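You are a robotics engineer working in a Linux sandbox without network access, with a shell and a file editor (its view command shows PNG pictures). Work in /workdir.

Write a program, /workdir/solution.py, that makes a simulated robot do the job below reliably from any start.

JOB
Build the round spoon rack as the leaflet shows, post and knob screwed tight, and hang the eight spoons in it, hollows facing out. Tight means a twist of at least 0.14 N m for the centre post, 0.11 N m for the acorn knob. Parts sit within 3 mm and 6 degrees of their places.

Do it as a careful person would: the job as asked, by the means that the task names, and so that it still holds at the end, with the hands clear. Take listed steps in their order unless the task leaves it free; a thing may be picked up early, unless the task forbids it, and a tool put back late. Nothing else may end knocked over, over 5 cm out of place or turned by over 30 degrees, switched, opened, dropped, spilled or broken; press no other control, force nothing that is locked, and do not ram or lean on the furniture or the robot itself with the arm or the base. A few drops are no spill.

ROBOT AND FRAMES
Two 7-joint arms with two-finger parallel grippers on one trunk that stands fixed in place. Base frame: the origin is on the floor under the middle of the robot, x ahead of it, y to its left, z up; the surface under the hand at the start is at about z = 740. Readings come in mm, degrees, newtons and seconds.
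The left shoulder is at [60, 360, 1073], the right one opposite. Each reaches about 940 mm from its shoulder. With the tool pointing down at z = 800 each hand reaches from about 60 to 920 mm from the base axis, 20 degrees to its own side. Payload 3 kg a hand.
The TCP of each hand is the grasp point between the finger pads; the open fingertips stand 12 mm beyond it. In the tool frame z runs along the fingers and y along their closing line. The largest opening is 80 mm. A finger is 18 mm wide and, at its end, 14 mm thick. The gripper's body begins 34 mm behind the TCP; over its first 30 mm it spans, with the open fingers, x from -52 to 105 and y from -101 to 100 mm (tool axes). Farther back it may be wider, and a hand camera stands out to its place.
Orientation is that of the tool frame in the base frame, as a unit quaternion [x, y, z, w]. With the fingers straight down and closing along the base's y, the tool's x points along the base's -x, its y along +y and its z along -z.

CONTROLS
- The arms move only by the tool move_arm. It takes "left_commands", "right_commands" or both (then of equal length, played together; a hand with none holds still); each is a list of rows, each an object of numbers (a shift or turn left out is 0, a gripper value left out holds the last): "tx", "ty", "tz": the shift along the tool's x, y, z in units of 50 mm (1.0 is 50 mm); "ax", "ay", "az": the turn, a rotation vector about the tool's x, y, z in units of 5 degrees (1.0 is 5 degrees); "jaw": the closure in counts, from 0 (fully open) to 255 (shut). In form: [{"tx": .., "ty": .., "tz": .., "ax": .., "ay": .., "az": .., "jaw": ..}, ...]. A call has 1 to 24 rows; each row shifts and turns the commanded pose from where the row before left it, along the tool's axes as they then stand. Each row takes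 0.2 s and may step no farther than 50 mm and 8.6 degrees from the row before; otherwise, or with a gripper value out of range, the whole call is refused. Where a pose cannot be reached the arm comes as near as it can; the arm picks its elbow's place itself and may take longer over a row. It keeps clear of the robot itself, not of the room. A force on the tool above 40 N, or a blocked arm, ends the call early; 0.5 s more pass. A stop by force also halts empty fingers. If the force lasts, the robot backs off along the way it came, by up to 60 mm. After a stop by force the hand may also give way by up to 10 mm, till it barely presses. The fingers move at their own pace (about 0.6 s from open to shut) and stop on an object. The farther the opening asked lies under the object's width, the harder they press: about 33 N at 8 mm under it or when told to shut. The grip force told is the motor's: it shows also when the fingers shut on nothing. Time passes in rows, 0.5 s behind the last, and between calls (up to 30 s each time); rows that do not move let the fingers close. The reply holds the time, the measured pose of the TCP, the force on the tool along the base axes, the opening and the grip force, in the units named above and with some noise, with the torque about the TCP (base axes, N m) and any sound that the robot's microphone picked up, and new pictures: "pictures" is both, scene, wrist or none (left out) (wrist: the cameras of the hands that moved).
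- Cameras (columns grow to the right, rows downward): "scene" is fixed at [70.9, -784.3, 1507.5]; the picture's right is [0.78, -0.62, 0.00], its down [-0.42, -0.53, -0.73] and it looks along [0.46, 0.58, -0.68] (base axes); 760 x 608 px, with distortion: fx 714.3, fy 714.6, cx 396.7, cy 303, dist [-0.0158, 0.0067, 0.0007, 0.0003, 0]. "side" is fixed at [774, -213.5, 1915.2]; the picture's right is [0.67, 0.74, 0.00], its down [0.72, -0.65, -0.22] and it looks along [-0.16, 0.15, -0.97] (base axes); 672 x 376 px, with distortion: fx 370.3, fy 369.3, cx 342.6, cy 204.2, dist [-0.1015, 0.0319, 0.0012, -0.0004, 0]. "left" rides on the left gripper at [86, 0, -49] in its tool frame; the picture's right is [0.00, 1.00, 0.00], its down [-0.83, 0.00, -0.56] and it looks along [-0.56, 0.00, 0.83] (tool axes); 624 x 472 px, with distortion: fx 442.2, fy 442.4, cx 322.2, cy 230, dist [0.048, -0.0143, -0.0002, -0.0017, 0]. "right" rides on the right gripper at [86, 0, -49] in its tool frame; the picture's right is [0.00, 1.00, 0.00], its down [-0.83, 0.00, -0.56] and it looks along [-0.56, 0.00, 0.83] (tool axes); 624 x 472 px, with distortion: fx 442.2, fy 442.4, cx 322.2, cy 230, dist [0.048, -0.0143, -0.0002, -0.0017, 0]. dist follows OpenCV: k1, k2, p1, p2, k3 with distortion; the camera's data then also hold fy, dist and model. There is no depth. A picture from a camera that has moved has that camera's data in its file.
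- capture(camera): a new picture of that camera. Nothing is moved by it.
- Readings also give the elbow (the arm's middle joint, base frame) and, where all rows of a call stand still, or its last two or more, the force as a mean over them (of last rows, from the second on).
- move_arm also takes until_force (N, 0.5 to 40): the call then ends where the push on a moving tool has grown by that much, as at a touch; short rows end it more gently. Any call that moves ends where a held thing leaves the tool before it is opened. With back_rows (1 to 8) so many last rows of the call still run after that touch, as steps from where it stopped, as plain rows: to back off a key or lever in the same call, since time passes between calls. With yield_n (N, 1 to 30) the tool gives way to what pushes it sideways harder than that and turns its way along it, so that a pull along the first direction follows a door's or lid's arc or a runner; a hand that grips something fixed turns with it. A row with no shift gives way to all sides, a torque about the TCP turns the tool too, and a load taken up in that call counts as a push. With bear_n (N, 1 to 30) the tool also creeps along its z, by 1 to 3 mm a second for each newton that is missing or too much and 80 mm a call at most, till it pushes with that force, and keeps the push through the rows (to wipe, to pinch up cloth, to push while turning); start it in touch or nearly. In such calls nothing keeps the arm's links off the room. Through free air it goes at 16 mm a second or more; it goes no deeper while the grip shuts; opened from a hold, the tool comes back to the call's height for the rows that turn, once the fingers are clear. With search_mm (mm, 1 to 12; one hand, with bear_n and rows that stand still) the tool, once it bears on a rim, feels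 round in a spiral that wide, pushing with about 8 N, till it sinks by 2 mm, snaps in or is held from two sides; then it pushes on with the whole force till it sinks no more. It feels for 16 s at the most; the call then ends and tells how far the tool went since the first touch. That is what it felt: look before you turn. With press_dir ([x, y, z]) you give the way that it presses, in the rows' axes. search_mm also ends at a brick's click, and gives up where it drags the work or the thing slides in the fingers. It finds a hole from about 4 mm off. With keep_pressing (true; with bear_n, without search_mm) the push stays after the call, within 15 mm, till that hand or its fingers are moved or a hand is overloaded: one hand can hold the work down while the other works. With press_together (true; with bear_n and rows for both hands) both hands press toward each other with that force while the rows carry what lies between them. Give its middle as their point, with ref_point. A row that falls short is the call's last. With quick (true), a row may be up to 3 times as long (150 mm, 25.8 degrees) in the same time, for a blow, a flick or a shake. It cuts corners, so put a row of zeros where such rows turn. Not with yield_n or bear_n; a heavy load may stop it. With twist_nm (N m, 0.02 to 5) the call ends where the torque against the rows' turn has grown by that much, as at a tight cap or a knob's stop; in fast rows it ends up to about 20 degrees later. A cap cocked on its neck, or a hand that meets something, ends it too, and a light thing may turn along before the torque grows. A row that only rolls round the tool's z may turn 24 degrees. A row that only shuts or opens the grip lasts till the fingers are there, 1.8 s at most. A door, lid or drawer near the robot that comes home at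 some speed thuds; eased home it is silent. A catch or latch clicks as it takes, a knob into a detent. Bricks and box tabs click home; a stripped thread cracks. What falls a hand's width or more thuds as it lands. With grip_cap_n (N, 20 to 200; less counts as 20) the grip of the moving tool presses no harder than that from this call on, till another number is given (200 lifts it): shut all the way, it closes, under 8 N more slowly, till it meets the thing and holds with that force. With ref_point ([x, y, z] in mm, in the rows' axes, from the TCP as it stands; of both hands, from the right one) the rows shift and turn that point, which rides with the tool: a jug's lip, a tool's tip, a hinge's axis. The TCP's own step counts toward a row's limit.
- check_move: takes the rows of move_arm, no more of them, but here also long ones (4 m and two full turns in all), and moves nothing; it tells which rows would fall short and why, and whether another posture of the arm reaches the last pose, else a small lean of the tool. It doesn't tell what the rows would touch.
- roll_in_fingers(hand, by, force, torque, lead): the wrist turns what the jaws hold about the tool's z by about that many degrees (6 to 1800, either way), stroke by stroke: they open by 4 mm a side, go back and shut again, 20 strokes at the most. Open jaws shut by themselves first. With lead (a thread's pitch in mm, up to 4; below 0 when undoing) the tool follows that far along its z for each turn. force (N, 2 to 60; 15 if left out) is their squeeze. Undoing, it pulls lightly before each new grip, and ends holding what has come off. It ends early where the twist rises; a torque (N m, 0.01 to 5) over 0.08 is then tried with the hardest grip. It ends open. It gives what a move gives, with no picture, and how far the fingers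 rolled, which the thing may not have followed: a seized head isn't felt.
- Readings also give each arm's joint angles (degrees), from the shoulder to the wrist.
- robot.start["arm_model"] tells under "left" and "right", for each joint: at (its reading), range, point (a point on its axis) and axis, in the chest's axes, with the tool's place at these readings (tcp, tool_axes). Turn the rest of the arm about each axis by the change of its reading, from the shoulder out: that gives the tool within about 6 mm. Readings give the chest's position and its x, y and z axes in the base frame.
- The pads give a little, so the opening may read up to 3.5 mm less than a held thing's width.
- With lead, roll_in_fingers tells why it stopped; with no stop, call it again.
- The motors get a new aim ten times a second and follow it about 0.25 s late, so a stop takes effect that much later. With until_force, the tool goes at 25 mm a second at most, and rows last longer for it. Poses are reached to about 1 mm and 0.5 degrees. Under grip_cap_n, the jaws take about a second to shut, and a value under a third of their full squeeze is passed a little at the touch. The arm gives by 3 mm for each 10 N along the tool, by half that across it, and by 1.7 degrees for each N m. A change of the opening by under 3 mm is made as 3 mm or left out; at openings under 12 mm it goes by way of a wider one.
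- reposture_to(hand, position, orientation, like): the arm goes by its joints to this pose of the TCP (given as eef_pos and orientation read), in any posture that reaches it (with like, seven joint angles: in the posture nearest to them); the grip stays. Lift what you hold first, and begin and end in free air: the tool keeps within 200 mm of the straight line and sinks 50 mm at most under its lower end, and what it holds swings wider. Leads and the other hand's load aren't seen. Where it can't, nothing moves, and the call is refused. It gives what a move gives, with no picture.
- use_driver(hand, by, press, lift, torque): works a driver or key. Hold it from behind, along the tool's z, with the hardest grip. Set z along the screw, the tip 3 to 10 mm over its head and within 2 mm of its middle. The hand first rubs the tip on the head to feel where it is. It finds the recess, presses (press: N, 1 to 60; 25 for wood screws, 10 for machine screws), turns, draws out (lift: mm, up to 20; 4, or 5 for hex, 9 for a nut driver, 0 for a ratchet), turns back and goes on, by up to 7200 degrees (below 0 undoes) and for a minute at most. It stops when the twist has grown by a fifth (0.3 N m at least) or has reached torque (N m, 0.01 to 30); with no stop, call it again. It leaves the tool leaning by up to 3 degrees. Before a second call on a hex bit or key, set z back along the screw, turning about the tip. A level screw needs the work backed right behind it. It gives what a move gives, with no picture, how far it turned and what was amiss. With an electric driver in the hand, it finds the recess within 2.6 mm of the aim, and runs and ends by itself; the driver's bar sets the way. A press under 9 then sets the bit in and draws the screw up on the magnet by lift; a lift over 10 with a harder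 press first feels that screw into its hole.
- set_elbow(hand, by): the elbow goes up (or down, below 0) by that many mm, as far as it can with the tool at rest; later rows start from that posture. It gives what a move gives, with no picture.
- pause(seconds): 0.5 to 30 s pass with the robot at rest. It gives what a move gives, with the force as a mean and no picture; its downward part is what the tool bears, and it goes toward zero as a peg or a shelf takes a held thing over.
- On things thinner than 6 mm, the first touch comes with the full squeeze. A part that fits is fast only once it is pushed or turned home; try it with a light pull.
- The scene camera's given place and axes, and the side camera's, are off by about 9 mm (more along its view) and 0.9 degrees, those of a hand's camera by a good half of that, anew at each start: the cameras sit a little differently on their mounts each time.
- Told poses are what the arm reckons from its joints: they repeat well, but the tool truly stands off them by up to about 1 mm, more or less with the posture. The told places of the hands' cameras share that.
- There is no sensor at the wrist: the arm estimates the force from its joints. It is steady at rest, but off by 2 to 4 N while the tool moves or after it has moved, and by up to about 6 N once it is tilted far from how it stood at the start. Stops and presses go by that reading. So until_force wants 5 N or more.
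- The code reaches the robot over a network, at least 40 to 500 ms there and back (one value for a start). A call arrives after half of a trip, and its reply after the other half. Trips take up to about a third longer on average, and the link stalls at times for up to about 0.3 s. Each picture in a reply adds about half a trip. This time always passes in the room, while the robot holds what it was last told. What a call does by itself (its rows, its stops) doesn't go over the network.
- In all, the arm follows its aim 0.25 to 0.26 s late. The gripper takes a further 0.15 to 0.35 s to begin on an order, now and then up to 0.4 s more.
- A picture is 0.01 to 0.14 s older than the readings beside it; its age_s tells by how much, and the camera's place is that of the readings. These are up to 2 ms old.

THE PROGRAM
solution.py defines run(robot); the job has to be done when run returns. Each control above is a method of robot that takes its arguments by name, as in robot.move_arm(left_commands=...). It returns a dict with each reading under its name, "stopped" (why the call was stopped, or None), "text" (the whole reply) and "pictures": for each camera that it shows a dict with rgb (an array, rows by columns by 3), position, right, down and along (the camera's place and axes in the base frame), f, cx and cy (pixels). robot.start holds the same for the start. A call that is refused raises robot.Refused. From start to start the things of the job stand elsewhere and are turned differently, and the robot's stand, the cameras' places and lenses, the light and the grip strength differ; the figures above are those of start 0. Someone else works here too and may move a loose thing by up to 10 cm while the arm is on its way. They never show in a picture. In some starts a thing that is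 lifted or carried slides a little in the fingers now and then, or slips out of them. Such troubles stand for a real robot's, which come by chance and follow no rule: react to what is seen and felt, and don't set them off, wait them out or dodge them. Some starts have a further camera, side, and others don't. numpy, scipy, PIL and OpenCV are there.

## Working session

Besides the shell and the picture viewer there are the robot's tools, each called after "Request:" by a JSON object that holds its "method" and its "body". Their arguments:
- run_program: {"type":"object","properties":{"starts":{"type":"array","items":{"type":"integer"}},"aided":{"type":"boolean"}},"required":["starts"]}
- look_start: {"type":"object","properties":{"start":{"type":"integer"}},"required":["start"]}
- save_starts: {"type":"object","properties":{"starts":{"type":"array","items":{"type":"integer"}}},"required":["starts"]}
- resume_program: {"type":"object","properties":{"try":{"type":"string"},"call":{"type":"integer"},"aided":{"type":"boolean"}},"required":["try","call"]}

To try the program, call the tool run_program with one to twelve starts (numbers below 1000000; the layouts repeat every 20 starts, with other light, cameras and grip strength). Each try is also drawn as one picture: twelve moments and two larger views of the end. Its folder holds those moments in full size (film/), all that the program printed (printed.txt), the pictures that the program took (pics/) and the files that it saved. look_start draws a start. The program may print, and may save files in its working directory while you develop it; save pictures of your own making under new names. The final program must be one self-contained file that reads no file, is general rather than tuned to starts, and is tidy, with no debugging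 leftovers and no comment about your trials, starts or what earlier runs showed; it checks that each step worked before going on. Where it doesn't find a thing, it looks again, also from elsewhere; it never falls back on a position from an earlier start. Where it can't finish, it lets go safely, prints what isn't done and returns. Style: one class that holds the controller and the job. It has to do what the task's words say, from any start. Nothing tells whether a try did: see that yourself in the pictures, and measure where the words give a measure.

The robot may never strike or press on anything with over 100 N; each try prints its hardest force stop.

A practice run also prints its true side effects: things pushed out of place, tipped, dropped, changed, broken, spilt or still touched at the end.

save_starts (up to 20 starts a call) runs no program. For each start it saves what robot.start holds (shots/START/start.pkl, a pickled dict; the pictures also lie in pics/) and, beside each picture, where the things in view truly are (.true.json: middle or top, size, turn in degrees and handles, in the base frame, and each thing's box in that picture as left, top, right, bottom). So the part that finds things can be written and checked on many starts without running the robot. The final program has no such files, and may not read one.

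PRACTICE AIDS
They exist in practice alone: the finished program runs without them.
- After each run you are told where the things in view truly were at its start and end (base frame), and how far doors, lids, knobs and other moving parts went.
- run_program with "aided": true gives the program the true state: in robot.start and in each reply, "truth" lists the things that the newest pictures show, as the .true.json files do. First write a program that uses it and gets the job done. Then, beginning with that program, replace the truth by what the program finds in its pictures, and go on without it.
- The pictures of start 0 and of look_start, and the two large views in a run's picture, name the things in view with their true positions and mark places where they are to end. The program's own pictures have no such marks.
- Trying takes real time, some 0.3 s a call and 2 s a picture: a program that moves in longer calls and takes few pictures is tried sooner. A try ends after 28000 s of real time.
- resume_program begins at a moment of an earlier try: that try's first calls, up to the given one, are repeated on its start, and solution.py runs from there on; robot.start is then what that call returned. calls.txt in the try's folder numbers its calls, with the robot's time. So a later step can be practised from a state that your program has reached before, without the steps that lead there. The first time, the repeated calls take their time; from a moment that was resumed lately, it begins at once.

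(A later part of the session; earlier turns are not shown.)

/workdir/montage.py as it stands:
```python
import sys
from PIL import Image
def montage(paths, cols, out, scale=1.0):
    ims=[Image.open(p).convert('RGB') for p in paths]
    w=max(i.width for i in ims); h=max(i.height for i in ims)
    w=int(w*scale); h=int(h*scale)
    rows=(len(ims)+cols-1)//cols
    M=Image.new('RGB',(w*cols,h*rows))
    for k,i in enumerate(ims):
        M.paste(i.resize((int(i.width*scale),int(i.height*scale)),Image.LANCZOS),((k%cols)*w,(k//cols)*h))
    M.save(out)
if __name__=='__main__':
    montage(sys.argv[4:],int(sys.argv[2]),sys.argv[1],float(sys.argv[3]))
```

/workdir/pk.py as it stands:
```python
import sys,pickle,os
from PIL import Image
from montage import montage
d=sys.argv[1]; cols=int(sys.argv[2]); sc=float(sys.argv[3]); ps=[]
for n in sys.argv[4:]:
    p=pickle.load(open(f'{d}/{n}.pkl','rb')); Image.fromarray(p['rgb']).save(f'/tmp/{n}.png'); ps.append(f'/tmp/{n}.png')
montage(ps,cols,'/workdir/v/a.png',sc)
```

View /workdir/v/a.png

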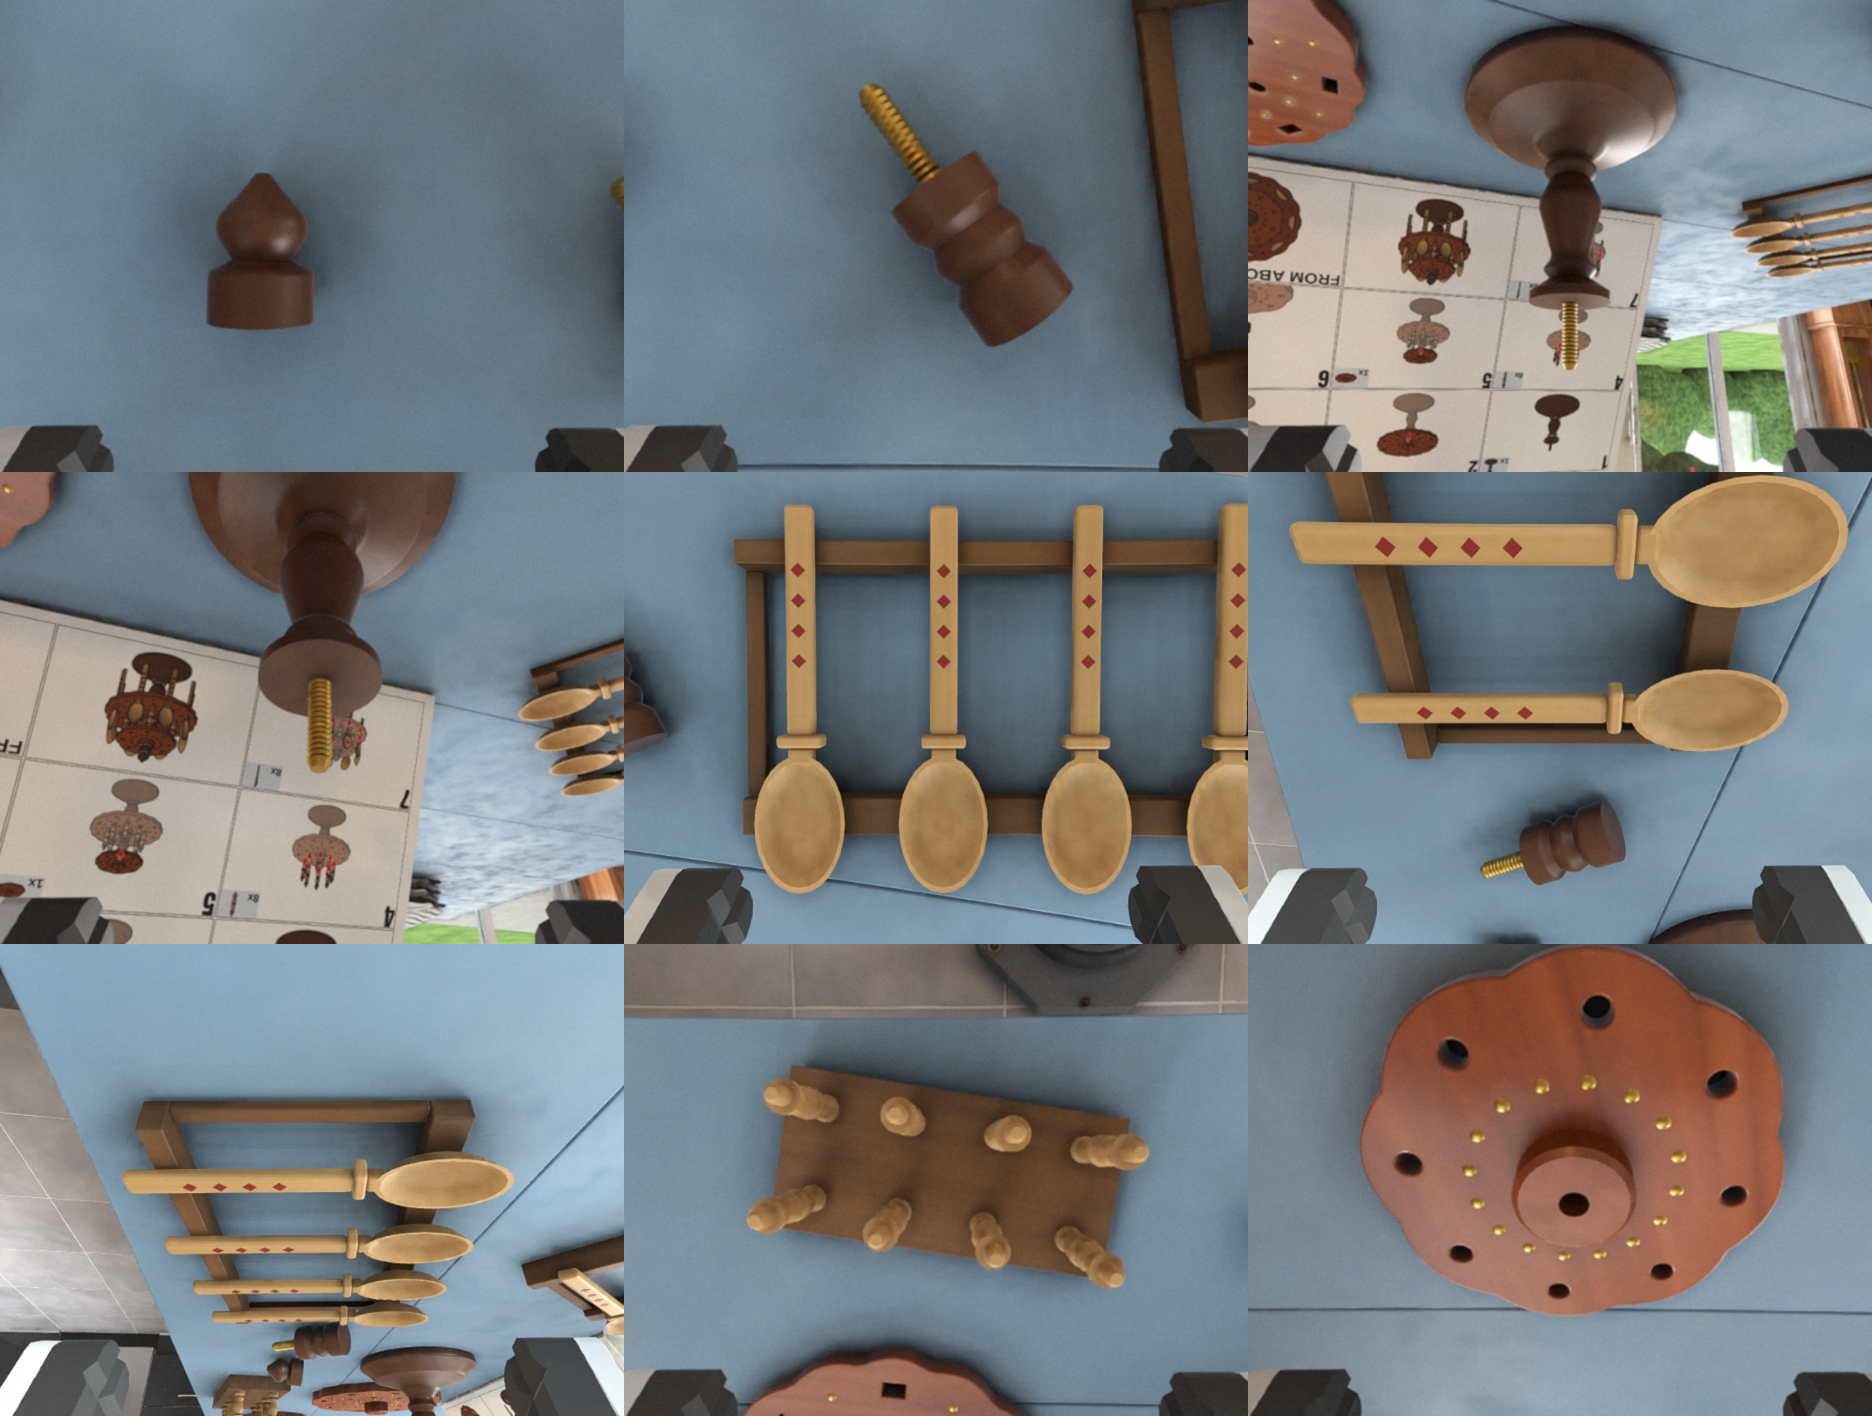

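```bash
cd /workdir; cat > ba0.py <<'E'
import numpy as np, cv2, pickle
from scipy.optimize import least_squares
from scipy.spatial.transform import Rotation as Rot
from scipy import ndimage as ni
def load(d,n): return pickle.load(open(f'{d}/{n}.pkl','rb'))
class Cam:
    def __init__(s,p,d=np.zeros(6),intr=np.zeros(3)):
        R=np.array([p['right'],p['down'],p['along']]).T
        u,_,vt=np.linalg.svd(R); R=u@vt
        s.p=np.array(p['position'])+R@d[:3]; s.R=R@Rot.from_rotvec(d[3:]).as_matrix()
        s.K=np.array([[p['f']+intr[0],0,p['cx']+intr[1]],[0,p['fy']+intr[0],p['cy']+intr[2]],[0,0,1]]); s.d=np.array(p['dist'],float); s.rgb=p['rgb']
    def proj(s,X):
        X=(np.atleast_2d(X)-s.p)@s.R
        return cv2.projectPoints(X,np.zeros(3),np.zeros(3),s.K,s.d)[0][:,0]
    def ray(s,uv):
        x=cv2.undistortPoints(np.array(uv,float).reshape(-1,1,2),s.K,s.d)[:,0]
        return np.c_[x,np.ones(len(x))]@s.R.T
    def plane(s,uv,z):
        d=s.ray(uv); return s.p+d*((z-s.p[2])/d[:,2])[:,None]
def nails(rgb):
    f=cv2.GaussianBlur(rgb.astype(np.float32),(0,0),0.8)+8
    y=np.log(f[...,1]/f[...,2])
    bg=cv2.medianBlur(np.clip(y*100+100,0,255).astype(np.uint8),21).astype(np.float32)/100-1
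    d=y-bg
    lab,n=ni.label(ni.binary_fill_holes(d>0.16))
    out=[]
    for i,sl in enumerate(ni.find_objects(lab)):
        m=lab[sl]==i+1
        if 10<m.sum()<300 and m.sum()>0.55*m.size:
            r,c=np.nonzero(m); out.append((c.mean()+sl[1].start,r.mean()+sl[0].start,m.sum()))
    return np.array(out),d
if __name__=='__main__':
    D='runs/003_start0'
    P=[load(D,f'w{k}') for k in range(8)]
    N=[nails(p['rgb'])[0] for p in P]
    X=Cam(P[1]).plane(N[1][:,:2],753)
    r=np.hypot(X[:,0]-703,X[:,1]+312); X=X[r<95]; print(len(X))
    d=np.zeros(6); intr=np.zeros(3)
    for it,thr in enumerate((6,6,3,2)):
        obs=[]
        for k,p in enumerate(P):
            c=Cam(p,d,intr); Y=c.plane(N[k][:,:2],X[:,2].mean())
            best=None
            for dx in np.arange(-12,13,2.) if it==0 else [0]:
              for dy in np.arange(-12,13,2.) if it==0 else [0]:
                dd=np.linalg.norm(Y[:,None,:2]+[dx,dy]-X[None,:,:2],axis=2)
                sc=np.minimum(dd.min(1),thr).sum()
                if best is None or sc<best[0]: best=(sc,dd)
            dd=best[1]; ok=dd.min(1)<thr
            obs.append((dd.argmin(1)[ok],N[k][ok,:2]))
        def res(x):
            Xp=np.c_[x[10:].reshape(-1,2),np.full(len(X),x[9])]
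            return np.concatenate([(Cam(p,x[:6],x[6:9]).proj(Xp[i])-uv).ravel() for p,(i,uv) in zip(P,obs)]+[x[6:9]*(1e3 if it<3 else 1e3)])
        s=least_squares(res,np.r_[d,intr,X[:,2].mean(),X[:,:2].ravel()],loss='soft_l1',x_scale='jac')
        x=s.x; d=x[:6]; intr=x[6:9]; X=np.c_[x[10:].reshape(-1,2),np.full(len(X),x[9])]
        print([len(o[0]) for o in obs],'rms',np.sqrt((s.fun**2).mean()),d[:3].round(2),np.degrees(d[3:]).round(3),intr.round(2),x[9])
    for p,(i,uv) in zip(P,obs):
        e=Cam(p,d).plane(uv,x[9])-X[i]; print(e.mean(0).round(2),e.std(0).round(2))
    c=X.mean(0); print(c)
    Q=X-c; rr=np.hypot(Q[:,0],Q[:,1]); a=np.degrees(np.arctan2(Q[:,1],Q[:,0]))
    for j in np.lexsort((a,(rr/4).round())): print(round(rr[j],2),round((a[j]+96)%45,1),end=' | ')
    np.save('/tmp/d0.npy',d)
E
python3 ba0.py
```

```text
40
[40, 40, 40, 40, 40, 40, 36, 32] rms 0.5024122150478986 [ 2.02 -1.39 15.85] [ 0.116 -0.984  0.32 ] [ 0. -0. -0.] 751.8587159533521
[40, 40, 40, 40, 40, 40, 36, 32] rms 0.5024122150478986 [ 2.02 -1.39 15.85] [ 0.116 -0.984  0.32 ] [ 0. -0. -0.] 751.8587159533521
[40, 40, 40, 40, 40, 40, 36, 32] rms 0.5024122150478986 [ 2.02 -1.39 15.85] [ 0.116 -0.984  0.32 ] [ 0. -0. -0.] 751.8587159533521
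[40, 40, 40, 40, 40, 40, 36, 32] rms 0.5024122150478986 [ 2.02 -1.39 15.85] [ 0.116 -0.984  0.32 ] [ 0. -0. -0.] 751.8587159533521
[-0.05  0.12  0.  ] [0.14 0.11 0.  ]
[-0.01 -0.04  0.  ] [0.1  0.11 0.  ]
[-0.02  0.03  0.  ] [0.14 0.14 0.  ]
[ 0.13 -0.06  0.  ] [0.15 0.1  0.  ]
[-0.07 -0.01  0.  ] [0.12 0.11 0.  ]
[-0.02 -0.09  0.  ] [0.12 0.11 0.  ]
[ 0.04 -0.01  0.  ] [0.22 0.3  0.  ]
[0.02 0.08 0.  ] [0.18 0.17 0.  ]
[ 702.99678116 -311.61009643  751.85871595]
32.03 22.6 | 32.1 0.1 | 32.06 22.4 | 32.06 44.9 | 31.99 22.2 | 31.88 44.9 | 32.01 22.6 | 32.05 0.1 | 32.04 22.6 | 32.13 0.1 | 32.14 22.4 | 32.14 45.0 | 32.03 22.4 | 31.91 44.9 | 31.86 22.5 | 31.9 0.1 | 65.94 45.0 | 65.93 22.6 | 65.83 0.2 | 65.84 0.1 | 66.14 22.6 | 66.18 0.0 | 66.15 22.5 | 66.13 0.0 | 66.05 22.4 | 66.07 0.1 | 66.13 22.6 | 66.2 0.1 | 66.26 22.5 | 66.18 0.0 | 66.03 22.5 | 66.02 22.6 | 82.09 22.6 | 82.15 22.6 | 82.08 22.4 | 82.06 22.6 | 82.24 22.6 | 82.27 22.6 | 82.11 22.5 | 82.11 22.6 | 
```

```bash
cd /workdir; sed -i 's/(1e3 if it<3 else 1e3)/(1e3 if it<2 else 1e-3)/' ba0.py; python3 ba0.py | head -12; python3 pk.py runs/003_start0 2 1.4 w0 w6 w3 w7
```

```text
40
[40, 40, 40, 40, 40, 40, 36, 32] rms 0.5024122150478986 [ 2.02 -1.39 15.85] [ 0.116 -0.984  0.32 ] [ 0. -0. -0.] 751.8587159533521
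[40, 40, 40, 40, 40, 40, 36, 32] rms 0.5024122150478986 [ 2.02 -1.39 15.85] [ 0.116 -0.984  0.32 ] [ 0. -0. -0.] 751.8587159533521
[40, 40, 40, 40, 40, 40, 36, 32] rms 0.4856801054843718 [ 2.03 -1.39 15.82] [ 0.284 -1.055  0.356] [ 0.87 -0.57 -1.36] 751.8554165107969
[40, 40, 40, 40, 40, 40, 36, 32] rms 0.4856801054843718 [ 2.03 -1.39 15.82] [ 0.284 -1.055  0.356] [ 0.87 -0.57 -1.36] 751.8554165107969
[-0.8  -0.12  0.  ] [0.19 0.13 0.  ]
[-0.68 -0.32  0.  ] [0.12 0.14 0.  ]
[-0.18 -0.75  0.  ] [0.13 0.14 0.  ]
[ 0.5  -0.69  0.  ] [0.14 0.09 0.  ]
[-0.66  0.51  0.  ] [0.14 0.1  0.  ]
[-0.16  0.62  0.  ] [0.12 0.09 0.  ]
[-0.5   0.11  0.  ] [0.24 0.3  0.  ]
```

View /workdir/v/a.png

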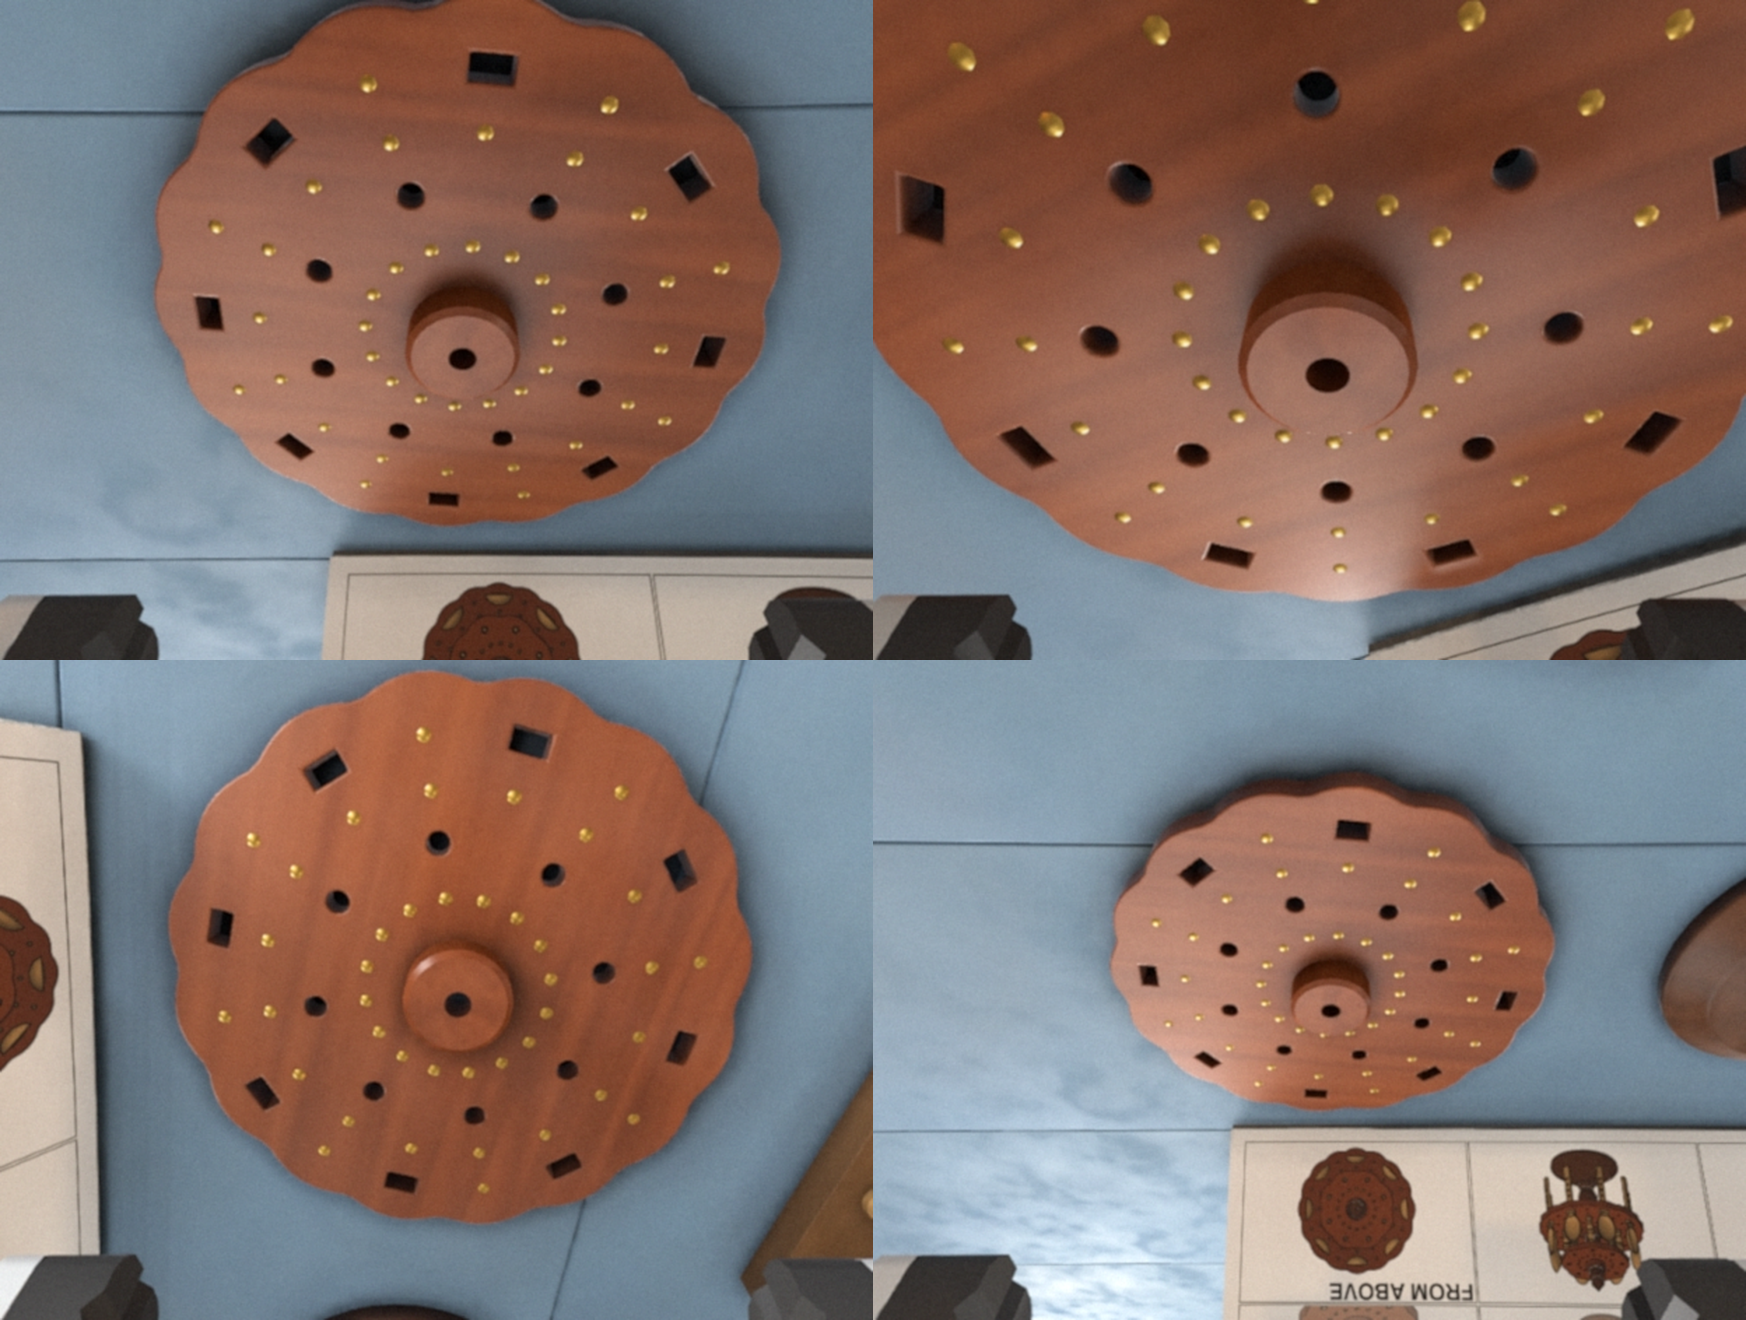

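```bash
cd /workdir; cat > rect.py <<'E'
from ba0 import *
from PIL import Image, ImageDraw
def rect(c,o,ex,ey,xr,yr,s=8,grid=5):
    xs=np.arange(xr[0],xr[1],1/s); ys=np.arange(yr[1],yr[0],-1/s)
    G=np.array(o)+xs[None,:,None]*np.array(ex)+ys[:,None,None]*np.array(ey)
    uv=c.proj(G.reshape(-1,3)).reshape(len(ys),len(xs),2).astype(np.float32)
    im=cv2.remap(c.rgb,uv[...,0],uv[...,1],cv2.INTER_CUBIC)
    im=(255*(im/255.)**0.7).astype(np.uint8)
    I=Image.fromarray(im); D=ImageDraw.Draw(I,'RGBA')
    for x in range(int(np.ceil(xr[0]/grid))*grid,int(xr[1]),grid):
        D.line([((x-xr[0])*s,0),((x-xr[0])*s,I.height)],fill=(255,255,255,90 if x%(2*grid)==0 else 35))
        if x%(2*grid)==0: D.text(((x-xr[0])*s+2,0),str(x),fill=(255,255,0,255))
    for y in range(int(np.ceil(yr[0]/grid))*grid,int(yr[1]),grid):
        D.line([(0,(yr[1]-y)*s),(I.width,(yr[1]-y)*s)],fill=(255,255,255,90 if y%(2*grid)==0 else 35))
        if y%(2*grid)==0: D.text((0,(yr[1]-y)*s),str(y),fill=(255,255,0,255))
    return I
def hcat(ims,out):
    M=Image.new('RGB',(sum(i.width for i in ims),max(i.height for i in ims))); x=0
    for i in ims: M.paste(i,(x,0)); x+=i.width
    M.save(out)
d0=np.r_[2.02,-1.39,15.85,np.radians([0.116,-0.984,0.32])]
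if __name__=='__main__':
    D='runs/003_start0'
    c=Cam(load(D,'k0'),d0); a=c.plane([[260.5,327],[262.5,173]],754); print(a)
    e=(a[1]-a[0])/np.linalg.norm(a[1]-a[0]); k=rect(c,a[0],np.cross(e,[0,0,1]),e,(-20,20),(-5,85),10)
    c=Cam(load(D,'p0'),d0); a=c.plane([[408,316],[245,87]],755); print(a)
    e=(a[1]-a[0])/np.linalg.norm(a[1]-a[0]); p=rect(c,a[0],np.cross(e,[0,0,1]),e,(-20,20),(-5,85),10)
    c=Cam(load(D,'f0'),d0); o=np.array([697,-95,740.]); v=o-c.p; v[2]=0; v/=np.linalg.norm(v)
    f=rect(c,o,np.cross(v,[0,0,1]),[0,0,1],(-70,70),(-10,170),5)
    hcat([k,p,f],'v/a.png')
    c=Cam(load(D,'w1'),d0); ex=np.array([np.cos(np.radians(-96)),np.sin(np.radians(-96)),0]); ey=np.cross([0,0,1],ex)
    w=rect(c,[703,-311.6,752],ex,ey,(-20,100),(-20,60),8)
    c=Cam(load(D,'c0'),d0); ex=np.array([np.cos(np.radians(16)),np.sin(np.radians(16)),0]); ey=np.cross([0,0,1],ex)
    w2=rect(c,[563,-565,750],ex,ey,(-66,30),(-20,60),8)
    hcat([w,w2],'v/b.png')
E
python3 rect.py
```

```text
[[567.14243479 -95.33418722 754.        ]
 [525.83967781 -94.57323526 754.        ]]
[[5.86758052e+02 4.25740548e+01 7.55000000e+02]
 [5.27043624e+02 1.88393780e-01 7.55000000e+02]]
```

View /workdir/v/a.png

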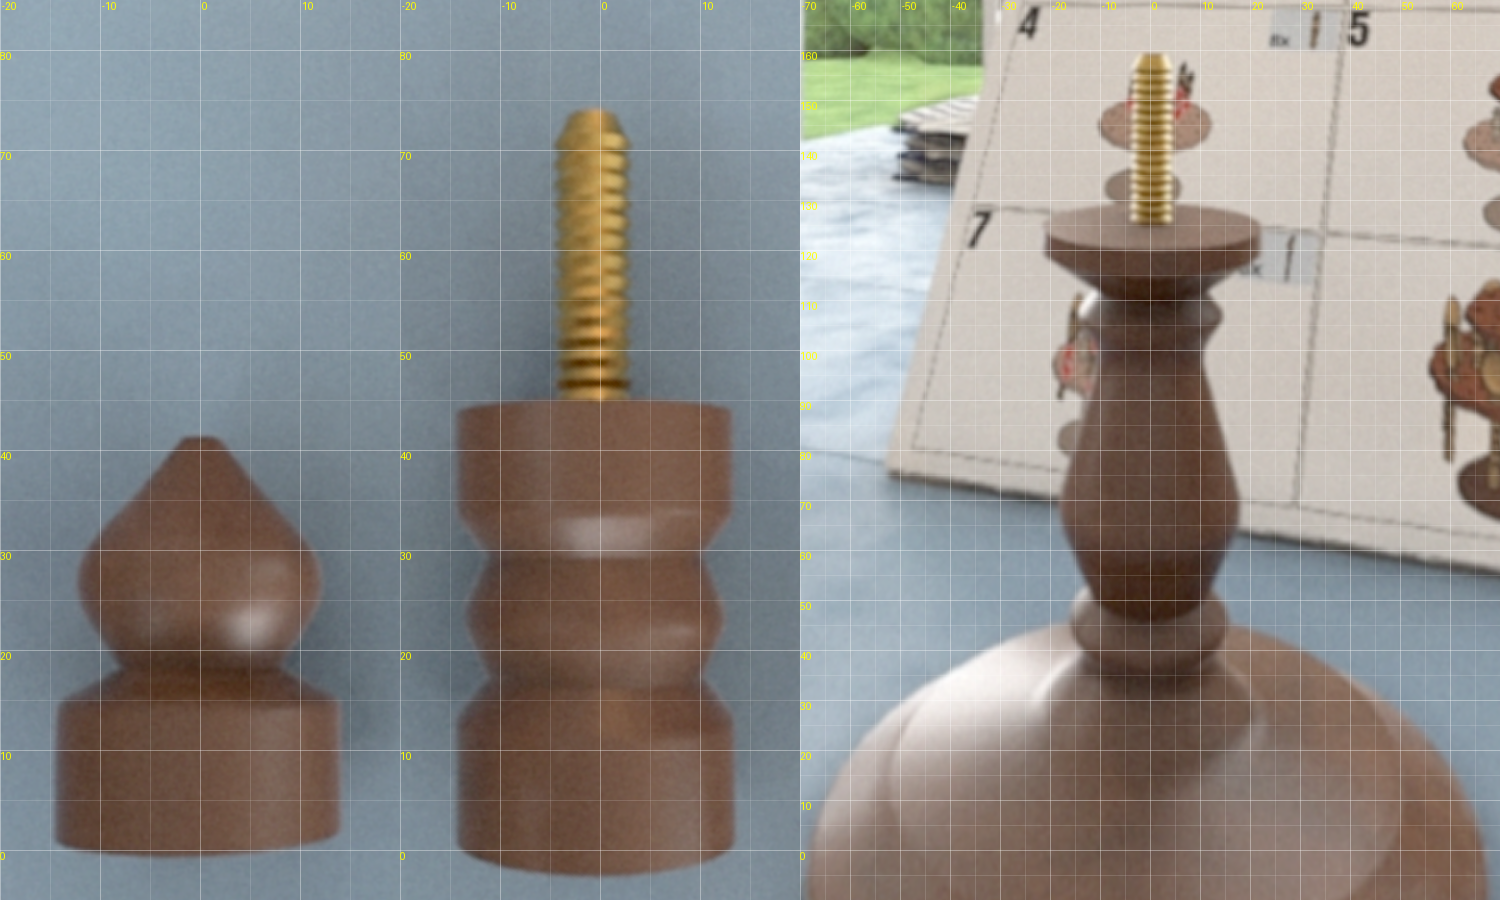

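View /workdir/v/b.png

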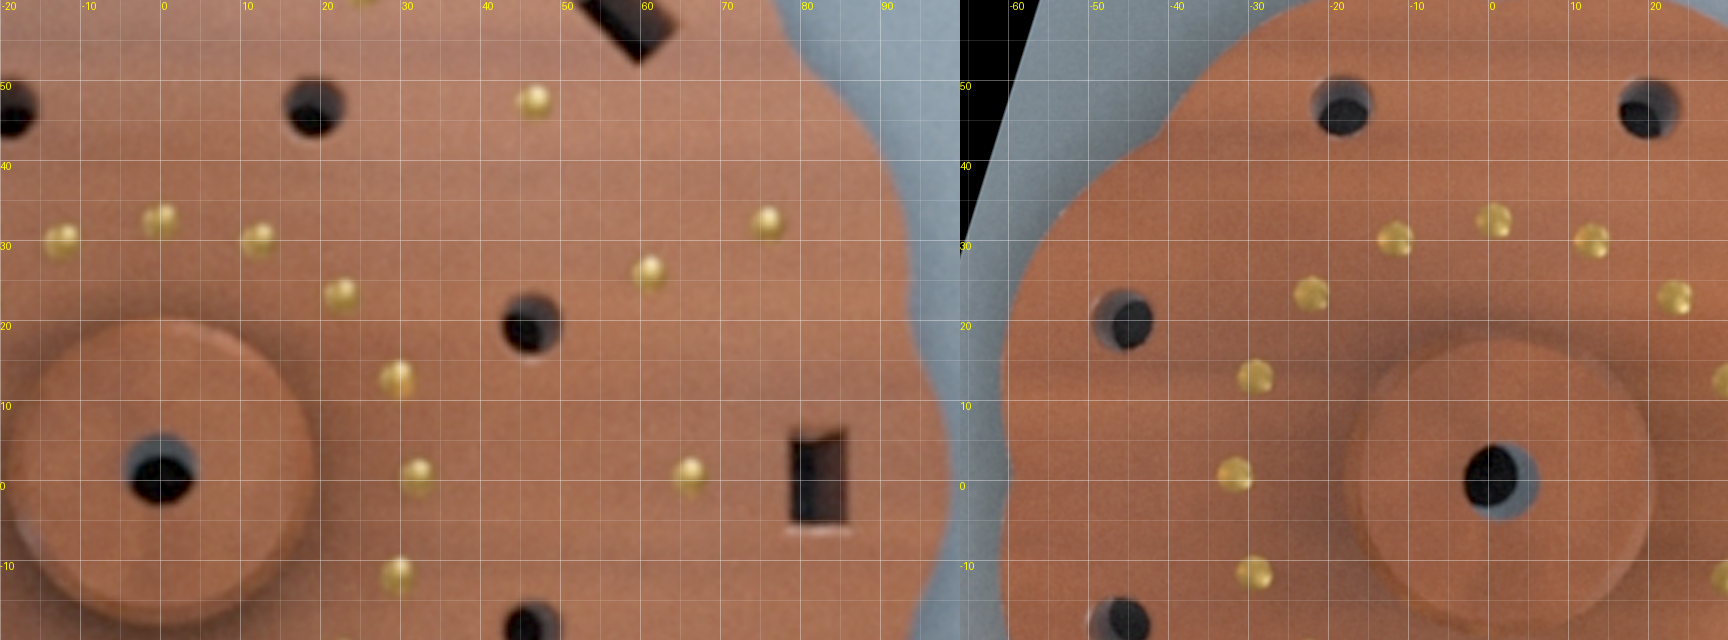

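```bash
cd /workdir; cat > r2.py <<'E'
from rect import *
D='runs/003_start0'
def diamonds(rgb):
    f=cv2.GaussianBlur(rgb.astype(np.float32),(0,0),0.7)+8
    y=np.log(f[...,0]/f[...,1])
    bg=cv2.medianBlur(np.clip(y*100+100,0,255).astype(np.uint8),31).astype(np.float32)/100-1
    lab,n=ni.label((y-bg>0.3)&(y>0.5)); out=[]
    for i,sl in enumerate(ni.find_objects(lab)):
        m=lab[sl]==i+1
        if 8<m.sum()<400 and m.sum()>0.4*m.size:
            r,c=np.nonzero(m); out.append((c.mean()+sl[1].start,r.mean()+sl[0].start))
    return np.array(out)
P=[load(D,f'sp{k}') for k in range(4)]; N=[diamonds(p['rgb']) for p in P]; print([len(n) for n in N])
X=Cam(P[0]).plane(N[0],757); d=np.zeros(6)
for thr in (7,5,2):
    obs=[]
    for p,n in zip(P,N):
        Y=Cam(p,d).plane(n,X[:,2].mean()); dd=np.linalg.norm(Y[:,None,:2]-X[None,:,:2],axis=2); ok=dd.min(1)<thr; obs.append((dd.argmin(1)[ok],n[ok]))
    def res(x):
        return np.concatenate([(Cam(p,x[:6]).proj(x[6:].reshape(-1,3)[i])-uv).ravel() for p,(i,uv) in zip(P,obs) if len(i)]+[x[:3]/30,x[3:6]/0.05,(x[8::3]-x[8::3].mean())/5])
    s=least_squares(res,np.r_[d,X.ravel()],loss='soft_l1',x_scale='jac'); d=s.x[:6]; X=s.x[6:].reshape(-1,3)
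    print([len(o[0]) for o in obs],np.sqrt((s.fun**2).mean()),d[:3].round(2),np.degrees(d[3:]).round(2))
ex=np.array([np.cos(np.radians(9)),np.sin(np.radians(9)),0]); ey=np.cross([0,0,1],ex); o=np.array([547,165,0])
print(np.c_[(X-o)@ex,(X-o)@ey,X[:,2]].round(1))
a=rect(Cam(P[0],d),[547,165,758],-ey,ex,(-22,22),(-85,85),7)
b=rect(Cam(P[3],d),[529,280,756],[0,0,1],ex,(-22,22),(-85,85),7)
c=Cam(load('runs/002_start0','spind'),d0); ims=[]
for o in ([541,-218,740.],[521,-342,740.]):
    o=np.array(o); v=o-c.p; v[2]=0; v/=np.linalg.norm(v)
    ims.append(rect(c,o,np.cross(v,[0,0,1]),[0,0,1],(-15,15),(0,95),12))
hcat([a,b]+ims,'v/a.png')
E
python3 r2.py
```

```text
[16, 12, 8, 9]
[16, 12, 8, 0] 0.07199385923812976 [ 2.22 -1.5   6.65] [-0.37 -0.12  0.15]
[16, 12, 8, 8] 0.15798811766314216 [ 2.69 -1.22  6.38] [-0.3  -0.29  0.31]
[16, 12, 8, 8] 0.15798811218250874 [ 2.69 -1.22  6.38] [-0.3  -0.29  0.31]
[[-5.260e+01 -5.730e+01  7.611e+02]
 [-5.160e+01  1.166e+02  7.611e+02]
 [-5.220e+01  7.000e-01  7.613e+02]
 [-5.210e+01  5.880e+01  7.609e+02]
 [-4.060e+01 -5.730e+01  7.612e+02]
 [-4.010e+01  5.870e+01  7.610e+02]
 [-3.970e+01  1.166e+02  7.611e+02]
 [-4.020e+01  6.000e-01  7.613e+02]
 [-2.860e+01 -5.740e+01  7.612e+02]
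 [-2.770e+01  1.165e+02  7.610e+02]
 [-2.830e+01  5.000e-01  7.613e+02]
 [-2.810e+01  5.860e+01  7.609e+02]
 [-1.660e+01 -5.750e+01  7.611e+02]
 [-1.630e+01  4.000e-01  7.612e+02]
 [-1.610e+01  5.860e+01  7.608e+02]
 [-1.570e+01  1.165e+02  7.610e+02]]
```

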